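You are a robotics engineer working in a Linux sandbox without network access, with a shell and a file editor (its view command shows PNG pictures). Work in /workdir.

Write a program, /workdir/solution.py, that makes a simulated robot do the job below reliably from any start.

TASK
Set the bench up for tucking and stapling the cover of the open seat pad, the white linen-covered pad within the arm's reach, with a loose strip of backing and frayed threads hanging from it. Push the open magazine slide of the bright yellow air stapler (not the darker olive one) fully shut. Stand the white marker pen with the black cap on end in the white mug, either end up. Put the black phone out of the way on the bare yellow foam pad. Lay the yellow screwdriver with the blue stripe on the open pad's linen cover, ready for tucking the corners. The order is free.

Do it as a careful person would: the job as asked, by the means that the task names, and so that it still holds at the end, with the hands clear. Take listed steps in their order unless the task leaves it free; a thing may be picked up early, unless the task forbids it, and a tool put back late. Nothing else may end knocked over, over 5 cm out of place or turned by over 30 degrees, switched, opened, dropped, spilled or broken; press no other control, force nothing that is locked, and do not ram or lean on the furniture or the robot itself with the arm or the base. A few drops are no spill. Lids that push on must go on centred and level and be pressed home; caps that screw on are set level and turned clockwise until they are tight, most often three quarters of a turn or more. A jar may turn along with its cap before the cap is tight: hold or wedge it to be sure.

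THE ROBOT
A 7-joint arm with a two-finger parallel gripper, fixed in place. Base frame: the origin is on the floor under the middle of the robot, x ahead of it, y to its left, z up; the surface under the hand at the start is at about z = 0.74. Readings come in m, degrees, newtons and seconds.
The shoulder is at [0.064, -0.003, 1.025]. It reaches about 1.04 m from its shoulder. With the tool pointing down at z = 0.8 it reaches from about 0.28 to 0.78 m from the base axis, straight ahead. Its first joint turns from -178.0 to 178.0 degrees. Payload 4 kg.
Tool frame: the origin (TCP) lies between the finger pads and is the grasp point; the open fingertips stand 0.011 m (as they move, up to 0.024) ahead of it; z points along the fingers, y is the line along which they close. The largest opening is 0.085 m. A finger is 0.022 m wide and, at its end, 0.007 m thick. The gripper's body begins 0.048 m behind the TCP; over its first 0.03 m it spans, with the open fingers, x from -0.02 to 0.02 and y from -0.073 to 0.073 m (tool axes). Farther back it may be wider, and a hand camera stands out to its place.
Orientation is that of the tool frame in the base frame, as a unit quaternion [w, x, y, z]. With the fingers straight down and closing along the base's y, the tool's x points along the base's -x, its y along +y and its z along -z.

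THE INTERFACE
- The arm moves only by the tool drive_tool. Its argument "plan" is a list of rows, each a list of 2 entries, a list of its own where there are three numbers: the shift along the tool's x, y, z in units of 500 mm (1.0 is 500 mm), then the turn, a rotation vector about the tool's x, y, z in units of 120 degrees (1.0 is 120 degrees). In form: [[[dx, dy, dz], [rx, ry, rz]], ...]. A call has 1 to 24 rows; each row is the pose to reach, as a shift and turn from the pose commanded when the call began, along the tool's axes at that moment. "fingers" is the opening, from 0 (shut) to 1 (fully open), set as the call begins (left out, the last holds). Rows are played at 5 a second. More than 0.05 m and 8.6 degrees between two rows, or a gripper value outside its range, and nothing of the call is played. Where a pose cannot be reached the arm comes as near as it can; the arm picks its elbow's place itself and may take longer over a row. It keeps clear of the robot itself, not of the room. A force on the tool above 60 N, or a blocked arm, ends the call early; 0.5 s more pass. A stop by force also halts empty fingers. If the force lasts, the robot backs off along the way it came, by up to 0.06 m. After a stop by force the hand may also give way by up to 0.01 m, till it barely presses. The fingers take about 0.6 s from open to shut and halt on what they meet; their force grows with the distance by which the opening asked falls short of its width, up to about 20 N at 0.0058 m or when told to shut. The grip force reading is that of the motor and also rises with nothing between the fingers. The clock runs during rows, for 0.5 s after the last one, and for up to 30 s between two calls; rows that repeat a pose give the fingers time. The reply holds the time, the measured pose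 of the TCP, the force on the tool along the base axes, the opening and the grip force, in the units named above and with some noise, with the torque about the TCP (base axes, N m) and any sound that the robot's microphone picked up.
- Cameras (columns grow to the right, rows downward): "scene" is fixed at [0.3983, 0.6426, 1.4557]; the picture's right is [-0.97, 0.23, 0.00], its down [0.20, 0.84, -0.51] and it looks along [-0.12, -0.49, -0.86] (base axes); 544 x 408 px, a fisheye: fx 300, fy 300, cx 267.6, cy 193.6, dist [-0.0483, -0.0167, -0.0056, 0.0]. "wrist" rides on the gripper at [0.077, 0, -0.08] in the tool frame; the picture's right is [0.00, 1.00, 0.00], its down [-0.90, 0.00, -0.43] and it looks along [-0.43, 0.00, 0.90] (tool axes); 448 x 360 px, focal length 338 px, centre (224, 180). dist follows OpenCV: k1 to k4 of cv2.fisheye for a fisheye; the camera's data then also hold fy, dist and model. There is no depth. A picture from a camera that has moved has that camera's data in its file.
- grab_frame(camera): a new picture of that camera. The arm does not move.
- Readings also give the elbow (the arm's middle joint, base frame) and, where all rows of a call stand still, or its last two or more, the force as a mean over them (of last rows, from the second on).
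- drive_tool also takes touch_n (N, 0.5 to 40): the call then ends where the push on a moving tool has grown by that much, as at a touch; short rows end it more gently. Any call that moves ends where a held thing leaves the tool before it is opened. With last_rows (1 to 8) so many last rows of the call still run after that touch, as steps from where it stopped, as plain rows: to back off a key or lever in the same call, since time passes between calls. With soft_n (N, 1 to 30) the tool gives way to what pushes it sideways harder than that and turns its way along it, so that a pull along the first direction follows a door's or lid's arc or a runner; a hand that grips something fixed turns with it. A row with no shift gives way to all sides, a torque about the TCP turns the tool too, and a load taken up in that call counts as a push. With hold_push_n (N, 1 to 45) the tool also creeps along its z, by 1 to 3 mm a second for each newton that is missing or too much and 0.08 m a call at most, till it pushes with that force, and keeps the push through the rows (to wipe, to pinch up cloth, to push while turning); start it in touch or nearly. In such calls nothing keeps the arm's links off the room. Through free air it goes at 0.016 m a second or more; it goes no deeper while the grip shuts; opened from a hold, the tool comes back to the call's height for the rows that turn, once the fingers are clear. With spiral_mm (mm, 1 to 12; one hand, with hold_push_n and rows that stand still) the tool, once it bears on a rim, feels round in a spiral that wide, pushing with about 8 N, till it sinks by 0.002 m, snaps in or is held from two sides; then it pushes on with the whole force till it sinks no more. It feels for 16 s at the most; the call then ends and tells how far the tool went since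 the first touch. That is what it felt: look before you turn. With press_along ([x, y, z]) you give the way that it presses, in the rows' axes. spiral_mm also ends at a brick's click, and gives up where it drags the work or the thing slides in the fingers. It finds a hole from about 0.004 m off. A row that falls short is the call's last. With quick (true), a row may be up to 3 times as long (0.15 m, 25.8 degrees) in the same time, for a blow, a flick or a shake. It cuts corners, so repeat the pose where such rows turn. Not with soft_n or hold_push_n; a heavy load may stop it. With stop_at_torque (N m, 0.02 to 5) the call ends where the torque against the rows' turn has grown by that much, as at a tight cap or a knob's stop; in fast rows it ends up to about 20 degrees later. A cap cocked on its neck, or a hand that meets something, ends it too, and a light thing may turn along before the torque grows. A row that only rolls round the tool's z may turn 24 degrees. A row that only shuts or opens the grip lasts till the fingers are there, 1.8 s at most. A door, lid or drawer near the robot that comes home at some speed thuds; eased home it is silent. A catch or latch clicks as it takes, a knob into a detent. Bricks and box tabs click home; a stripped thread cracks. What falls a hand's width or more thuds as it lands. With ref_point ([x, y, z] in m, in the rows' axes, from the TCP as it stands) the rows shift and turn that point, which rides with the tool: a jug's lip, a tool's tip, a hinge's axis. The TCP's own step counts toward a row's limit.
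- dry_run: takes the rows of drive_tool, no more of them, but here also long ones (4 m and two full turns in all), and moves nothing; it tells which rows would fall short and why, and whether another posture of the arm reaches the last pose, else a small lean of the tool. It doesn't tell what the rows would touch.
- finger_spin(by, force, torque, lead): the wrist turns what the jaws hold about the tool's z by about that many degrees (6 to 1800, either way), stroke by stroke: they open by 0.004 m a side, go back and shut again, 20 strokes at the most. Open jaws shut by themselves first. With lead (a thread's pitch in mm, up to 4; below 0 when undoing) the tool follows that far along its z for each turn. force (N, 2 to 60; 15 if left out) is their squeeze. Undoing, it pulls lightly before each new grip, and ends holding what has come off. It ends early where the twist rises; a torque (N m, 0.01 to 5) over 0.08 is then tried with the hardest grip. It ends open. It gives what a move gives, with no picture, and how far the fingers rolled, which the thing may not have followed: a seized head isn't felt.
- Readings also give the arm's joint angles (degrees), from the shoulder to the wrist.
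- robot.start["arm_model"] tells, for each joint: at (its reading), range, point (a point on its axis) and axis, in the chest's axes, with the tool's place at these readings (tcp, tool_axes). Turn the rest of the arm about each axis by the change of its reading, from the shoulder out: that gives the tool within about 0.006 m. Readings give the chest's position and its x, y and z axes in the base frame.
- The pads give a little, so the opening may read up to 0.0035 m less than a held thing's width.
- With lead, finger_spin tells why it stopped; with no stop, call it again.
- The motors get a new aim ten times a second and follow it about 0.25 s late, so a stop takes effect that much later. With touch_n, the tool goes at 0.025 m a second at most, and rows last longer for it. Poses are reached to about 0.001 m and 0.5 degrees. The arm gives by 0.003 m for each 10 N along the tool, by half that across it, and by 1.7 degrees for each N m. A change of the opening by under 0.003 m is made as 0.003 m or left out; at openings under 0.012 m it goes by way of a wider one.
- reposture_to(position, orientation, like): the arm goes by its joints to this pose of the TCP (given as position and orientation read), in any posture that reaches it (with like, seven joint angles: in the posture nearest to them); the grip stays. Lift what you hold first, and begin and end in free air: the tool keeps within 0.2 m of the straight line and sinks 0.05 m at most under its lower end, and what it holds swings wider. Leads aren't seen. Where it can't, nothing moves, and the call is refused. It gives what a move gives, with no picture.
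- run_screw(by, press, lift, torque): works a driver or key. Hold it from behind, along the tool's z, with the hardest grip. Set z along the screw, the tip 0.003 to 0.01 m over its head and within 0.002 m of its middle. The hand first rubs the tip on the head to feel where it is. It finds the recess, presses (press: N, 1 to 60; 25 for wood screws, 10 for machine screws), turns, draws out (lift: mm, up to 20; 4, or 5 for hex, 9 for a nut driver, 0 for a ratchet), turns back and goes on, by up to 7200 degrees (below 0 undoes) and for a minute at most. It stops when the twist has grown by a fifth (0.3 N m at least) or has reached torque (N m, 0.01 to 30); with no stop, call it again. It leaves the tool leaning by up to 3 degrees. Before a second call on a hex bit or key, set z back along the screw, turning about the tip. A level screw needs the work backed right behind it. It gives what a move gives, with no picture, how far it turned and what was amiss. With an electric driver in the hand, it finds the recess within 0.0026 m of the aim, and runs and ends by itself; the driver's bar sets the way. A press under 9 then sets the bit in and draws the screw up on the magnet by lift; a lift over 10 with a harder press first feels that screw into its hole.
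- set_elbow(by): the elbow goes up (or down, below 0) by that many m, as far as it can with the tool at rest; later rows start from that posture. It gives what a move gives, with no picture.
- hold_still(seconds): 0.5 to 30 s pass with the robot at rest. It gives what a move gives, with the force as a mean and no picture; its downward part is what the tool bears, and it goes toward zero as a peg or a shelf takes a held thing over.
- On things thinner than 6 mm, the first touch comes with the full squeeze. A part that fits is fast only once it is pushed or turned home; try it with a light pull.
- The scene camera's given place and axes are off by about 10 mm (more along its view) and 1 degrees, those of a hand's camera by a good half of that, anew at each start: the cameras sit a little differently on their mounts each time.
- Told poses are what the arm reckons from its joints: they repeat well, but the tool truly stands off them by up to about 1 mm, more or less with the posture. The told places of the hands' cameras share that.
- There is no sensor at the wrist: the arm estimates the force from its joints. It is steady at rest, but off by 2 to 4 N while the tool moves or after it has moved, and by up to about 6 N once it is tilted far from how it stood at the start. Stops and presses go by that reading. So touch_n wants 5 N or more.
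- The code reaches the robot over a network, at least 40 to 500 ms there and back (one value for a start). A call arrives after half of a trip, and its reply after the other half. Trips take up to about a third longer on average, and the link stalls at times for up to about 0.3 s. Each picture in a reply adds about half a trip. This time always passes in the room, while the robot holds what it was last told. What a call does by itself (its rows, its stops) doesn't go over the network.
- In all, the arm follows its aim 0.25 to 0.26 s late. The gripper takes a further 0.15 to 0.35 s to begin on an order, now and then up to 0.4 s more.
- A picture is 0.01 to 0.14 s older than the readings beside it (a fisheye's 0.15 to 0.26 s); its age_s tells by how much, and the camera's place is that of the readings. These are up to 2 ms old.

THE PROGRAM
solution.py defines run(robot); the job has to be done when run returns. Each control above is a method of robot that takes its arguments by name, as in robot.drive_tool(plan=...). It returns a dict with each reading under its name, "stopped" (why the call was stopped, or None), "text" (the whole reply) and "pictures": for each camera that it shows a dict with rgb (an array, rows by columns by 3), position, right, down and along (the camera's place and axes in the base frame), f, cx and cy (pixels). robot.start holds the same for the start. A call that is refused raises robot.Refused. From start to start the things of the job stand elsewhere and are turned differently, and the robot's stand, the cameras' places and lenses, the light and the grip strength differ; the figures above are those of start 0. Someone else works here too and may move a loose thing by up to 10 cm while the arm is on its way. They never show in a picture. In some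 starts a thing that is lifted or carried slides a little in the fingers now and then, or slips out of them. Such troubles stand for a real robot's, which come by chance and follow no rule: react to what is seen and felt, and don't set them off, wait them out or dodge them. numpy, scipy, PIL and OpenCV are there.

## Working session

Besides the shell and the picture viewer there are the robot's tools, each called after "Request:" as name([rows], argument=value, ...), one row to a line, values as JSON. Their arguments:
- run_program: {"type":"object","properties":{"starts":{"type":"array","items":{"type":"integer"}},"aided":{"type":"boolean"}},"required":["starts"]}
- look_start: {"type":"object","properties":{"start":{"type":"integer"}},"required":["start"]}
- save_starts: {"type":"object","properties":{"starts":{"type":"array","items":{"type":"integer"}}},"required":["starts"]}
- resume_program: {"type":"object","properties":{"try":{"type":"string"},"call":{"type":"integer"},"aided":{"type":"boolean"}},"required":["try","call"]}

Start 0 reads:
clock: 0.0
position: [0.2725, 0.2592, 1.1526]
orientation: [0.0, 0.0, 1.0, -0.001]
contact_force: [0.0, 0.0, 0.0]
wrist_torque: [0.0, 0.0, 0.0]
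gripper_width: 0.0851
finger_force: 0.1
joint angles: [49.7, 3.0, -0.7, 83.9, 0.1, 93.2, 129.5]
elbow: [0.0778, 0.013, 1.445]
chest position: [-0.0002, -0.0, 1.0248]
chest axes: [[1.0, 0.0004, 0.0], [-0.0004, 1.0, 0.0], [0.0, 0.0, 1.0]]
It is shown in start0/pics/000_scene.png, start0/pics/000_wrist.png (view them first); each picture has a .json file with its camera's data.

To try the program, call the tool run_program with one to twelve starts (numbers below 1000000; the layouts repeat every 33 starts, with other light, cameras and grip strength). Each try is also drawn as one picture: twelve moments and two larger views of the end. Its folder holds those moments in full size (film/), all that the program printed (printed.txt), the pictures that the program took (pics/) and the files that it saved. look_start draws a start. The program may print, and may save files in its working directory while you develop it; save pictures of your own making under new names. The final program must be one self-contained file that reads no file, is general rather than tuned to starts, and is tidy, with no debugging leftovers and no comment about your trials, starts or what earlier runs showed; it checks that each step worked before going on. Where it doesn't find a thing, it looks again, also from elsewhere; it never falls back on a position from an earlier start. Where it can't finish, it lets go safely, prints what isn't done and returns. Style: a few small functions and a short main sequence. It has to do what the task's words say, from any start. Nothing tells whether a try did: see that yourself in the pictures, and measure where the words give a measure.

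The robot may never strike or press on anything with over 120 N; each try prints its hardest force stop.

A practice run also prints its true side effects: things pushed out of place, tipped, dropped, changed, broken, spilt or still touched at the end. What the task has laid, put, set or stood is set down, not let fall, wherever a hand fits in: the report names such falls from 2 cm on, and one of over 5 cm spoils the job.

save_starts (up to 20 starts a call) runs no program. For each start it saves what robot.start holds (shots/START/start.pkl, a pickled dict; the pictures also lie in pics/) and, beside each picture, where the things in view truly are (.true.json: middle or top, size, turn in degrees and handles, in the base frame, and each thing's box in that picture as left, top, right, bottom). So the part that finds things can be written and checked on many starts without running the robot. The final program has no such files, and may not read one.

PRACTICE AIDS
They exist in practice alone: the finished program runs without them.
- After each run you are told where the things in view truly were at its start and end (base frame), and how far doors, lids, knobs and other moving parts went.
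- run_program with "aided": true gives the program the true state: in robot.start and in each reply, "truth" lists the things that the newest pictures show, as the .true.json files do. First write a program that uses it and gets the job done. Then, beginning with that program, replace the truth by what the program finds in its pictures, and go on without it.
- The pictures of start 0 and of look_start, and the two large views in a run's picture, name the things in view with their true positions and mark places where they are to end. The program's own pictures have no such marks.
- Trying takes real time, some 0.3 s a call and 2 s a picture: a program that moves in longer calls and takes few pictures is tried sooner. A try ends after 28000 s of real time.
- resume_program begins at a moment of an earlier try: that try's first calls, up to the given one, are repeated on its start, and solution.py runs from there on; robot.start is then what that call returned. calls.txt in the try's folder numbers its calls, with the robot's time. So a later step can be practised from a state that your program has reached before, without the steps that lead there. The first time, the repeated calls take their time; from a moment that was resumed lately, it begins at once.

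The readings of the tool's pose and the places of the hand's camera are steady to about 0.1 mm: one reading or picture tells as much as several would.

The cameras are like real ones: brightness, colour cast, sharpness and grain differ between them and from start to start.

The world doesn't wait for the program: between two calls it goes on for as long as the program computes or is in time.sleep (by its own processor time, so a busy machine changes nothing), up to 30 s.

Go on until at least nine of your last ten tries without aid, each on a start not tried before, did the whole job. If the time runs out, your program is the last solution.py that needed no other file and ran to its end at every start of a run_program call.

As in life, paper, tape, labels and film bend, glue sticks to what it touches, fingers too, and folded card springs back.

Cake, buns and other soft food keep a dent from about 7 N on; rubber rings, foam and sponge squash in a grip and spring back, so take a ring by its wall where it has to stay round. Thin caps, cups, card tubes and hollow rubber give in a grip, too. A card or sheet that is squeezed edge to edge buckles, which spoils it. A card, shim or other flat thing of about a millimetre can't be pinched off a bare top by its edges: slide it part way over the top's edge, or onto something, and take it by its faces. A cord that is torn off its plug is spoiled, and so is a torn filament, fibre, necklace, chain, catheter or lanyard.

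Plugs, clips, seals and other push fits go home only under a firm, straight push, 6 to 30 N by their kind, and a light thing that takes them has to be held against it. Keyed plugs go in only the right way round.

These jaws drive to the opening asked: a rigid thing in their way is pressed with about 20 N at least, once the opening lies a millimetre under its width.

```bash
cd /workdir; ls -laR . | head -50; cat start0/pics/*.json; nproc; python3 -V; pip list 2>/dev/null
```

```text
.:
total 16
drwxr-xr-x  4 agent agent 4096 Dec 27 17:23 .
drwxr-xr-x 22 root  root  4096 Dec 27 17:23 ..
drwxr-xr-x  2 agent agent 4096 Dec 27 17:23 pics
drwxr-xr-x  3 agent agent 4096 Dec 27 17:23 start0

./pics:
total 8
drwxr-xr-x 2 agent agent 4096 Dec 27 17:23 .
drwxr-xr-x 4 agent agent 4096 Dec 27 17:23 ..

./start0:
total 12
drwxr-xr-x 3 agent agent 4096 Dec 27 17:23 .
drwxr-xr-x 4 agent agent 4096 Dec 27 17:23 ..
drwxr-xr-x 2 agent agent 4096 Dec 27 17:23 pics

./start0/pics:
total 548
drwxr-xr-x 2 agent agent   4096 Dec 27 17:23 .
drwxr-xr-x 3 agent agent   4096 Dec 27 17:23 ..
-rw-r--r-- 1 agent agent    272 Jan  1  1970 000_scene.json
-rw-r--r-- 1 agent agent 293012 Jan  1  1970 000_scene.png
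-rw-r--r-- 1 agent agent    195 Jan  1  1970 000_wrist.json
-rw-r--r-- 1 agent agent 248521 Jan  1  1970 000_wrist.png
{"position": [0.3983, 0.6426, 1.4557], "right": [-0.9738, 0.2275, 0.0], "down": [0.1962, 0.8401, -0.5057], "along": [-0.115, -0.4924, -0.8627], "f": 300.0, "cx": 267.6, "cy": 193.6, "fy": 300.0, "dist": [-0.0483, -0.0167, -0.0056, 0.0], "model": "fisheye", "age_s": 0.189}{"position": [0.1958, 0.2594, 1.2323], "right": [-0.001, 1.0, -0.0015], "down": [0.9027, 0.0015, 0.4303], "along": [0.4303, -0.001, -0.9027], "f": 337.6, "cx": 224.0, "cy": 180.0, "age_s": 0.015}2
Python 3.13.15
```

View /workdir/start0/pics/000_scene.png

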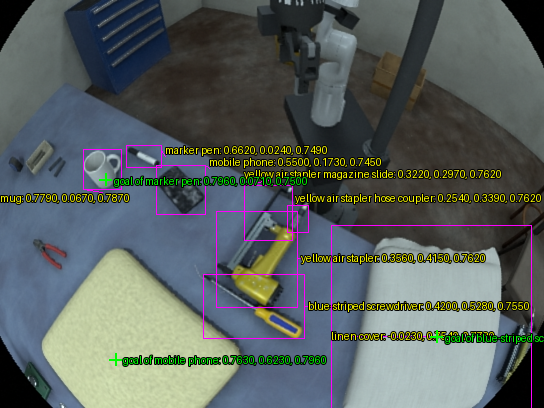

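View /workdir/start0/pics/000_wrist.png

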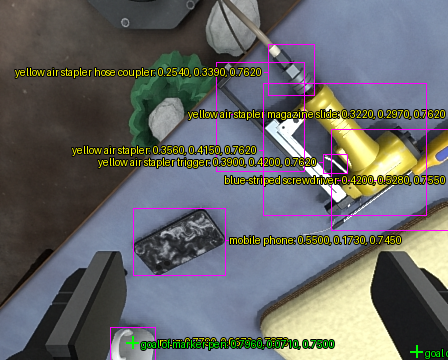

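Request:
save_starts(starts=[0,1,2,3,4,5,6,7,8,9,10,11,12,13,14,15,16,17,18,19])

```text
shots/0: start.pkl, pics/000_scene.true.json, pics/000_wrist.true.json
shots/1: start.pkl, pics/000_scene.true.json, pics/000_wrist.true.json
shots/2: start.pkl, pics/000_scene.true.json, pics/000_wrist.true.json
shots/3: start.pkl, pics/000_scene.true.json, pics/000_wrist.true.json
shots/4: start.pkl, pics/000_scene.true.json, pics/000_wrist.true.json
shots/5: start.pkl, pics/000_scene.true.json, pics/000_wrist.true.json
shots/6: start.pkl, pics/000_scene.true.json, pics/000_wrist.true.json
shots/7: start.pkl, pics/000_scene.true.json, pics/000_wrist.true.json
shots/8: start.pkl, pics/000_scene.true.json, pics/000_wrist.true.json
shots/9: start.pkl, pics/000_scene.true.json, pics/000_wrist.true.json
shots/10: start.pkl, pics/000_scene.true.json, pics/000_wrist.true.json
shots/11: start.pkl, pics/000_scene.true.json, pics/000_wrist.true.json
shots/12: start.pkl, pics/000_scene.true.json, pics/000_wrist.true.json
shots/13: start.pkl, pics/000_scene.true.json, pics/000_wrist.true.json
shots/14: start.pkl, pics/000_scene.true.json, pics/000_wrist.true.json
shots/15: start.pkl, pics/000_scene.true.json, pics/000_wrist.true.json
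shots/16: start.pkl, pics/000_scene.true.json, pics/000_wrist.true.json
shots/17: start.pkl, pics/000_scene.true.json, pics/000_wrist.true.json
shots/18: start.pkl, pics/000_scene.true.json, pics/000_wrist.true.json
shots/19: start.pkl, pics/000_scene.true.json, pics/000_wrist.true.json
```

Request:
look_start(start=1)

```text
clock: 0.0
position: [0.4596, 0.0084, 1.0928]
orientation: [0.0, 0.0, 1.0, 0.0]
contact_force: [0.0, 0.0, 0.0]
wrist_torque: [0.0, 0.0, 0.0]
gripper_width: 0.0851
finger_force: 0.0
joint angles: [-44.3, 24.8, -69.7, 82.8, 23.1, 88.2, 155.8]
elbow: [0.1749, -0.1261, 1.4088]
chest position: [-0.0001, -0.0001, 1.0249]
chest axes: [[1.0, 0.0, 0.0], [0.0, 1.0, 0.0], [0.0, 0.0, 1.0]]
pictures: runs/002_start1/pics/000_scene.png, runs/002_start1/pics/000_wrist.png
```

```bash
cd /workdir; ls shots/0 shots/0/pics; cat shots/0/pics/000_scene.true.json; echo; cat shots/0/pics/000_wrist.true.json; python3 -c "
import pickle
d=pickle.load(open('shots/0/start.pkl','rb'))
for k,v in d.items():
    if k=='pictures':
        for c,p in v.items(): print(c,{a:(b if a!='rgb' else b.shape) for a,b in p.items()})
    else: print(k,v)
import cv2,scipy,numpy,PIL; print(cv2.__version__,scipy.__version__,numpy.__version__,PIL.__version__)
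"; python3 -c "import sklearn" ; python3 -c "import torch"; python3 -c "import matplotlib"; which gcc g++ cc; free -g
```

```text
shots/0:
pics
start.pkl

shots/0/pics:
000_scene.json
000_scene.png
000_scene.true.json
000_wrist.json
000_wrist.png
000_wrist.true.json
{"time_s": 0.0, "things": [{"name": "yellow air stapler magazine slide", "centre": [0.322, 0.297, 0.762], "handles": [[0.266, 0.252, 0.762]], "moves": "slides", "axis": [-0.71, -0.71, 0.0], "now": 0.08, "shut_open": [0.0, 0.11], "box": [244, 185, 292, 240]}, {"name": "mobile phone", "centre": [0.55, 0.173, 0.745], "size": [0.08, 0.152, 0.01], "yaw": -149.0, "tilt": 0, "foot_top_z": [0.74, 0.75], "box": [156, 165, 205, 214]}, {"name": "foam of the bare seat pad", "top": [0.763, 0.623, 0.796], "size": [0.45, 0.455], "yaw": -49.0}, {"name": "marker pen", "centre": [0.662, 0.024, 0.749], "size": [0.135, 0.02, 0.018], "yaw": -40.0, "tilt": 0, "foot_top_z": [0.74, 0.758], "box": [126, 145, 161, 167]}, {"name": "mug", "centre": [0.779, 0.067, 0.787], "size": [0.116, 0.078, 0.095], "yaw": -166.0, "tilt": 0, "foot_top_z": [0.74, 0.835], "handles": [[0.727, 0.054, 0.795]], "box": [83, 149, 121, 189]}, {"name": "blue-striped screwdriver", "centre": [0.42, 0.528, 0.755], "size": [0.264, 0.03, 0.03], "yaw": -45.0, "tilt": 0, "foot_top_z": [0.74, 0.77], "box": [203, 274, 304, 338]}, {"name": "linen cover", "centre": [-0.023, 0.754, 0.778], "corners": [[0.271, 0.864, 0.749], [-0.106, 1.056, 0.749], [-0.336, 0.602, 0.751], [0.051, 0.451, 0.753]], "top_z": 0.798, "own_corners": [[-0.336, 0.604, 0.743], [0.074, 0.461, 0.751], [0.269, 0.859, 0.742], [-0.108, 1.051, 0.742]], "lies_open": 0.83, "box": [331, 225, 531, 453]}, {"name": "yellow air stapler hose coupler", "centre": [0.254, 0.339, 0.762], "size": [0.027, 0.027, 0.074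], "yaw": -45.0, "tilt": 90, "foot_top_z": [0.748, 0.775], "box": [287, 205, 308, 232]}, {"name": "yellow air stapler trigger", "centre": [0.39, 0.42, 0.762], "moves": "turns", "axis": [0.0, 0.0, -1.0], "pivot": [0.403, 0.437, 0.762], "now": -0.0, "shut_open": [0.0, 14.0]}, {"name": "yellow air stapler", "centre": [0.356, 0.415, 0.762], "size": [0.163, 0.044, 0.215], "yaw": -45.0, "tilt": 90, "foot_top_z": [0.74, 0.784], "box": [216, 211, 297, 307]}]}
{"time_s": 0.0, "things": [{"name": "yellow air stapler magazine slide", "centre": [0.322, 0.297, 0.762], "handles": [[0.266, 0.252, 0.762]], "moves": "slides", "axis": [-0.71, -0.71, 0.0], "now": 0.08, "shut_open": [0.0, 0.11], "box": [216, 62, 304, 171]}, {"name": "mobile phone", "centre": [0.55, 0.173, 0.745], "size": [0.08, 0.152, 0.01], "yaw": -149.0, "tilt": 0, "foot_top_z": [0.74, 0.75], "box": [133, 208, 225, 275]}, {"name": "foam of the bare seat pad", "top": [0.763, 0.623, 0.796], "size": [0.45, 0.455], "yaw": -49.0}, {"name": "marker pen", "centre": [0.662, 0.024, 0.749], "size": [0.135, 0.02, 0.018], "yaw": -40.0, "tilt": 0, "foot_top_z": [0.74, 0.758]}, {"name": "mug", "centre": [0.779, 0.067, 0.787], "size": [0.116, 0.078, 0.095], "yaw": -166.0, "tilt": 0, "foot_top_z": [0.74, 0.835], "handles": [[0.727, 0.054, 0.795]], "box": [110, 327, 155, 360]}, {"name": "blue-striped screwdriver", "centre": [0.42, 0.528, 0.755], "size": [0.264, 0.03, 0.03], "yaw": -45.0, "tilt": 0, "foot_top_z": [0.74, 0.77], "box": [331, 129, 448, 230]}, {"name": "linen cover", "centre": [-0.023, 0.754, 0.778], "corners": [[0.271, 0.864, 0.749], [-0.106, 1.056, 0.749], [-0.336, 0.602, 0.751], [0.051, 0.451, 0.753]], "top_z": 0.798, "own_corners": [[-0.336, 0.604, 0.743], [0.074, 0.461, 0.751], [0.269, 0.859, 0.742], [-0.108, 1.051, 0.742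]], "lies_open": 0.83}, {"name": "yellow air stapler hose coupler", "centre": [0.254, 0.339, 0.762], "size": [0.027, 0.027, 0.074], "yaw": -45.0, "tilt": 90, "foot_top_z": [0.748, 0.775], "box": [268, 44, 314, 95]}, {"name": "yellow air stapler trigger", "centre": [0.39, 0.42, 0.762], "moves": "turns", "axis": [0.0, 0.0, -1.0], "pivot": [0.403, 0.437, 0.762], "now": -0.0, "shut_open": [0.0, 14.0], "box": [323, 154, 347, 173]}, {"name": "yellow air stapler", "centre": [0.356, 0.415, 0.762], "size": [0.163, 0.044, 0.215], "yaw": -45.0, "tilt": 90, "foot_top_z": [0.74, 0.784], "box": [263, 83, 426, 215]}]}stopped None
text clock: 0.0
position: [0.2725, 0.2592, 1.1526]
orientation: [0.0, 0.0, 1.0, -0.001]
contact_force: [0.0, 0.0, 0.0]
wrist_torque: [0.0, 0.0, 0.0]
gripper_width: 0.0851
finger_force: 0.1
joint angles: [49.7, 3.0, -0.7, 83.9, 0.1, 93.2, 129.5]
elbow: [0.0778, 0.013, 1.445]
chest position: [-0.0002, -0.0, 1.0248]
chest axes: [[1.0, 0.0004, 0.0], [-0.0004, 1.0, 0.0], [0.0, 0.0, 1.0]]
clock 0.0
position [0.2725, 0.2592, 1.1526]
orientation [0.0, 0.0, 1.0, -0.001]
contact_force [0.0, 0.0, 0.0]
wrist_torque [0.0, 0.0, 0.0]
gripper_width 0.0851
finger_force 0.1
joint angles [49.7, 3.0, -0.7, 83.9, 0.1, 93.2, 129.5]
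elbow [0.0778, 0.013, 1.445]
chest position [-0.0002, -0.0, 1.0248]
chest axes [[1.0, 0.0004, 0.0], [-0.0004, 1.0, 0.0], [0.0, 0.0, 1.0]]
scene {'position': array([0.3983, 0.6426, 1.4557]), 'right': array([-0.9738,  0.2275,  0.    ]), 'down': array([ 0.1962,  0.8401, -0.5057]), 'along': array([-0.115 , -0.4924, -0.8627]), 'f': 300.0, 'cx': 267.6, 'cy': 193.6, 'fy': 300.0, 'dist': array([-0.0483, -0.0167, -0.0056,  0.    ]), 'model': 'fisheye', 'age_s': 0.189, 'rgb': (408, 544, 3)}
wrist {'position': array([0.1958, 0.2594, 1.2323]), 'right': array([-0.001 ,  1.    , -0.0015]), 'down': array([0.9027, 0.0015, 0.4303]), 'along': array([ 0.4303, -0.001 , -0.9027]), 'f': 337.6, 'cx': 224.0, 'cy': 180.0, 'age_s': 0.015, 'rgb': (360, 448, 3)}
arm_model {'at': [49.73, 2.96, -0.74, 83.92, 0.05, 93.18, 129.53], 'range': [[-175.0, 175.0], [-126.0, 126.0], [-175.0, 175.0], [2.0, 145.0], [-175.0, 175.0], [-117.0, 117.0], [-175.0, 175.0]], 'point': [[0.06, 0.0, -0.1284], [0.0641, -0.0035, 0.0], [0.076, 0.0007, 0.2101], [0.0781, 0.013, 0.4202], [0.2057, 0.1776, 0.4316], [0.2729, 0.2593, 0.4373], [0.2726, 0.2593, 0.2699]], 'axis': [[0.0, 0.0, 1.0], [-0.763, 0.6464, 0.0], [-0.0334, -0.0394, -0.9987], [-0.7713, 0.6365, 0.0007], [-0.6356, -0.7701, -0.0545], [-0.7712, 0.6366, -0.0003], [0.0005, 0.001, 1.0]], 'slides': [False, False, False, False, False, False, False], 'tcp': [0.2726, 0.2591, 0.1278], 'tool_axes': [[-1.0, 0.0001, 0.0005], [0.0001, 1.0, -0.001], [-0.0005, -0.001, -1.0]]}
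4.12.0 1.16.1 2.3.5 12.3.0
               total        used        free      shared  buff/cache   available
Mem:               3           0           3           0           0           3
Swap:              0           0           0Traceback (most recent call last):
  File "<string>", line 1, in <module>
    import sklearn
ModuleNotFoundError: No module named 'sklearn'
Traceback (most recent call last):
  File "<string>", line 1, in <module>
    import torch
ModuleNotFoundError: No module named 'torch'
Traceback (most recent call last):
  File "<string>", line 1, in <module>
    import matplotlib
ModuleNotFoundError: No module named 'matplotlib'
which: no gcc in (/usr/local/sbin:/usr/local/bin:/usr/sbin:/usr/bin:/sbin:/bin)
which: no g++ in (/usr/local/sbin:/usr/local/bin:/usr/sbin:/usr/bin:/sbin:/bin)
which: no cc in (/usr/local/sbin:/usr/local/bin:/usr/sbin:/usr/bin:/sbin:/bin)
```

Request:
save_starts(starts=[20,21,22,23,24,25,26,27,28,29,30,31,32])

```text
shots/20: start.pkl, pics/000_scene.true.json, pics/000_wrist.true.json
shots/21: start.pkl, pics/000_scene.true.json, pics/000_wrist.true.json
shots/22: start.pkl, pics/000_scene.true.json, pics/000_wrist.true.json
shots/23: start.pkl, pics/000_scene.true.json, pics/000_wrist.true.json
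shots/24: start.pkl, pics/000_scene.true.json, pics/000_wrist.true.json
shots/25: start.pkl, pics/000_scene.true.json, pics/000_wrist.true.json
shots/26: start.pkl, pics/000_scene.true.json, pics/000_wrist.true.json
shots/27: start.pkl, pics/000_scene.true.json, pics/000_wrist.true.json
shots/28: start.pkl, pics/000_scene.true.json, pics/000_wrist.true.json
shots/29: start.pkl, pics/000_scene.true.json, pics/000_wrist.true.json
shots/30: start.pkl, pics/000_scene.true.json, pics/000_wrist.true.json
shots/31: start.pkl, pics/000_scene.true.json, pics/000_wrist.true.json
shots/32: start.pkl, pics/000_scene.true.json, pics/000_wrist.true.json
```

```bash
cd /workdir; mkdir -p dev viz; cat > dev/mont.py <<'E'
import pickle,cv2,numpy as np,sys
def load(s): return pickle.load(open(f'/workdir/shots/{s}/start.pkl','rb'))
if __name__=='__main__':
  for cam in ['scene','wrist']:
    for g in range(0,33,9):
        ims=[]
        for s in range(g,g+9):
            if s<33:
                im=load(s)['pictures'][cam]['rgb'][:,:,::-1].copy()
                cv2.putText(im,str(s),(5,25),0,0.9,(0,0,255),2)
            else: im=np.zeros_like(ims[0])
            ims.append(im)
        m=np.vstack([np.hstack(ims[i:i+3]) for i in (0,3,6)])
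        cv2.imwrite(f'/workdir/viz/m_{cam}_{g}.png',m)
E
python3 dev/mont.py; python3 - <<'E'
import json,pickle,numpy as np
for s in range(33):
    d=pickle.load(open(f'shots/{s}/start.pkl','rb'))
    T={}
    for c in ['scene','wrist']:
        for t in json.load(open(f'shots/{s}/pics/000_{c}.true.json'))['things']: T[t['name']]=t
    print(s,d['position'],d['orientation'],d['chest position'],d['pictures']['scene']['position'],d['pictures']['scene']['along'],d['pictures']['scene']['f'],d['pictures']['wrist']['f'])
    for n,t in sorted(T.items()):
        print('   ',n,t.get('centre',t.get('top')),t.get('size'),t.get('yaw'),t.get('now',''),t.get('axis',''),t.get('top_z',''), 'box' in t)
    if s>5: break
E
```

```text
0 [0.2725, 0.2592, 1.1526] [0.0, 0.0, 1.0, -0.001] [-0.0002, -0.0, 1.0248] [0.3983 0.6426 1.4557] [-0.115  -0.4924 -0.8627] 300.0 337.6
    blue-striped screwdriver [0.42, 0.528, 0.755] [0.264, 0.03, 0.03] -45.0    True
    foam of the bare seat pad [0.763, 0.623, 0.796] [0.45, 0.455] -49.0    False
    linen cover [-0.023, 0.754, 0.778] None None   0.798 False
    marker pen [0.662, 0.024, 0.749] [0.135, 0.02, 0.018] -40.0    False
    mobile phone [0.55, 0.173, 0.745] [0.08, 0.152, 0.01] -149.0    True
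    mug [0.779, 0.067, 0.787] [0.116, 0.078, 0.095] -166.0    True
    yellow air stapler [0.356, 0.415, 0.762] [0.163, 0.044, 0.215] -45.0    True
    yellow air stapler hose coupler [0.254, 0.339, 0.762] [0.027, 0.027, 0.074] -45.0    True
    yellow air stapler magazine slide [0.322, 0.297, 0.762] None None 0.08 [-0.71, -0.71, 0.0]  True
    yellow air stapler trigger [0.39, 0.42, 0.762] None None -0.0 [0.0, 0.0, -1.0]  True
1 [0.4596, 0.0084, 1.0928] [0.0, 0.0, 1.0, 0.0] [-0.0001, -0.0001, 1.0249] [0.4061 0.6501 1.4549] [ 0.4037  0.0072 -0.9148] 300.0 337.6
    blue-striped screwdriver [0.675, 0.137, 0.755] [0.264, 0.03, 0.03] 167.0    True
    foam of the bare seat pad [1.08, -0.15, 0.796] [0.45, 0.455] -94.0    False
    linen cover [0.617, 0.499, 0.778] None None   0.798 True
    marker pen [0.62, -0.478, 0.749] [0.135, 0.02, 0.018] 53.0    False
    mobile phone [0.518, -0.27, 0.745] [0.08, 0.152, 0.01] 5.0    True
    mug [0.688, -0.336, 0.787] [0.116, 0.078, 0.095] -28.0    True
    yellow air stapler [0.645, -0.008, 0.762] [0.163, 0.044, 0.215] -90.0    True
    yellow air stapler hose coupler [0.519, 0.01, 0.762] [0.027, 0.027, 0.074] -90.0    True
    yellow air stapler magazine slide [0.538, -0.068, 0.762] None None 0.08 [-1.0, 0.0, 0.0]  True
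    yellow air stapler trigger [0.673, -0.03, 0.762] None None -0.0 [0.0, 0.0, -1.0]  True
2 [0.4408, 0.1434, 1.0824] [0.002, 0.0, 1.0, 0.0] [0.0, -0.0001, 1.0248] [0.058  0.6495 1.4559] [ 0.5291 -0.0307 -0.848 ] 300.0 337.6
    blue-striped screwdriver [0.557, 0.111, 0.755] [0.264, 0.03, 0.03] 174.0    True
    foam of the bare seat pad [0.98, -0.2, 0.796] [0.45, 0.455] -94.0    False
    linen cover [0.517, 0.449, 0.778] None None   0.798 True
    marker pen [0.496, -0.393, 0.749] [0.135, 0.02, 0.018] -169.0    False
    mobile phone [0.428, -0.29, 0.745] [0.08, 0.152, 0.01] -89.0    False
    mug [0.635, -0.569, 0.787] [0.116, 0.078, 0.095] -56.0    False
    yellow air stapler [0.544, -0.059, 0.762] [0.163, 0.044, 0.215] -90.0    True
    yellow air stapler hose coupler [0.419, -0.04, 0.762] [0.027, 0.027, 0.074] -90.0    True
    yellow air stapler magazine slide [0.438, -0.118, 0.762] None None 0.08 [-1.0, 0.0, 0.0]  True
    yellow air stapler trigger [0.573, -0.08, 0.762] None None -0.0 [0.0, 0.0, -1.0]  True
3 [0.1237, 0.3554, 1.0902] [0.0, 0.0, 1.0, 0.0] [0.0001, 0.0, 1.0247] [0.4043 0.4947 1.4552] [ 0.2837 -0.3485 -0.8933] 300.0 337.6
    blue-striped screwdriver [0.491, 0.528, 0.755] [0.264, 0.03, 0.03] -45.0    True
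    foam of the bare seat pad [0.834, 0.623, 0.796] [0.45, 0.455] -49.0    False
    linen cover [0.048, 0.754, 0.778] None None   0.798 True
    marker pen [0.617, 0.076, 0.749] [0.135, 0.02, 0.018] -23.0    True
    mobile phone [0.518, 0.19, 0.745] [0.08, 0.152, 0.01] -23.0    True
    mug [0.754, 0.201, 0.787] [0.116, 0.078, 0.095] 30.0    False
    yellow air stapler hose coupler [0.325, 0.339, 0.762] [0.027, 0.027, 0.074] -45.0    True
    yellow air stapler magazine slide [0.393, 0.297, 0.762] None None 0.08 [-0.71, -0.71, 0.0]  True
4 [0.4259, -0.1402, 1.0697] [0.001, 0.0, 1.0, 0.001] [-0.0001, 0.0002, 1.0247] [ 0.0601 -0.5013  1.2975] [ 0.6667 -0.0848 -0.7405] 300.0 337.6
    blue-striped screwdriver [0.72, 0.026, 0.755] [0.264, 0.03, 0.03] -90.0    True
    foam of the bare seat pad [1.03, -0.15, 0.796] [0.45, 0.455] -94.0    False
    linen cover [0.567, 0.499, 0.778] None None   0.798 False
    loose thread [0.717, -0.126, 0.741] None None   0.741 True
    marker pen [0.541, -0.464, 0.749] [0.135, 0.02, 0.018] -81.0    True
    mobile phone [0.544, -0.288, 0.745] [0.08, 0.152, 0.01] -141.0    True
    mug [0.663, -0.518, 0.787] [0.116, 0.078, 0.095] -104.0    True
    yellow air stapler [0.595, -0.008, 0.762] [0.163, 0.044, 0.215] -90.0    True
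    yellow air stapler hose coupler [0.469, 0.01, 0.762] [0.027, 0.027, 0.074] -90.0    True
    yellow air stapler magazine slide [0.488, -0.068, 0.762] None None 0.08 [-1.0, 0.0, 0.0]  True
    yellow air stapler trigger [0.623, -0.03, 0.762] None None -0.0 [0.0, 0.0, -1.0]  True
5 [0.3969, 0.1674, 1.0692] [0.001, 0.001, 1.0, 0.0] [-0.0001, -0.0001, 1.0248] [ 0.2291 -0.4935  1.2985] [ 0.5988  0.4328 -0.6739] 300.0 337.6
    blue-striped screwdriver [0.736, 0.302, 0.755] [0.264, 0.03, 0.03] 6.0    True
    foam of the bare seat pad [0.98, 0.0, 0.796] [0.45, 0.455] -94.0    False
    linen cover [0.517, 0.649, 0.778] None None   0.798 True
    loose thread [0.667, 0.024, 0.741] None None   0.741 True
    marker pen [0.394, -0.388, 0.749] [0.135, 0.02, 0.018] -78.0    False
    mobile phone [0.457, -0.027, 0.745] [0.08, 0.152, 0.01] 89.0    True
    mug [0.551, -0.256, 0.787] [0.116, 0.078, 0.095] 94.0    False
    yellow air stapler [0.545, 0.141, 0.762] [0.163, 0.044, 0.215] -90.0    True
    yellow air stapler hose coupler [0.419, 0.16, 0.762] [0.027, 0.027, 0.074] -90.0    True
    yellow air stapler magazine slide [0.438, 0.082, 0.762] None None 0.08 [-1.0, 0.0, 0.0]  True
    yellow air stapler trigger [0.573, 0.12, 0.762] None None -0.0 [0.0, 0.0, -1.0]  True
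6 [0.4873, 0.1587, 1.1224] [0.001, 0.0, 1.0, 0.001] [-0.0001, -0.0, 1.0248] [ 0.0533 -0.6388  1.2992] [ 0.2188  0.7443 -0.6309] 300.0 337.6
    blue-striped screwdriver [0.904, 0.108, 0.755] [0.264, 0.03, 0.03] 0.0    True
    foam of the bare seat pad [1.03, -0.2, 0.796] [0.45, 0.455] -94.0    False
    linen cover [0.567, 0.449, 0.778] None None   0.798 True
    marker pen [0.478, -0.544, 0.749] [0.135, 0.02, 0.018] 178.0    False
    mobile phone [0.489, -0.276, 0.745] [0.08, 0.152, 0.01] -11.0    False
    mug [0.637, -0.582, 0.787] [0.116, 0.078, 0.095] -66.0    False
    yellow air stapler [0.594, -0.059, 0.762] [0.163, 0.044, 0.215] -90.0    True
    yellow air stapler hose coupler [0.469, -0.04, 0.762] [0.027, 0.027, 0.074] -90.0    True
    yellow air stapler magazine slide [0.488, -0.118, 0.762] None None 0.08 [-1.0, 0.0, 0.0]  True
```

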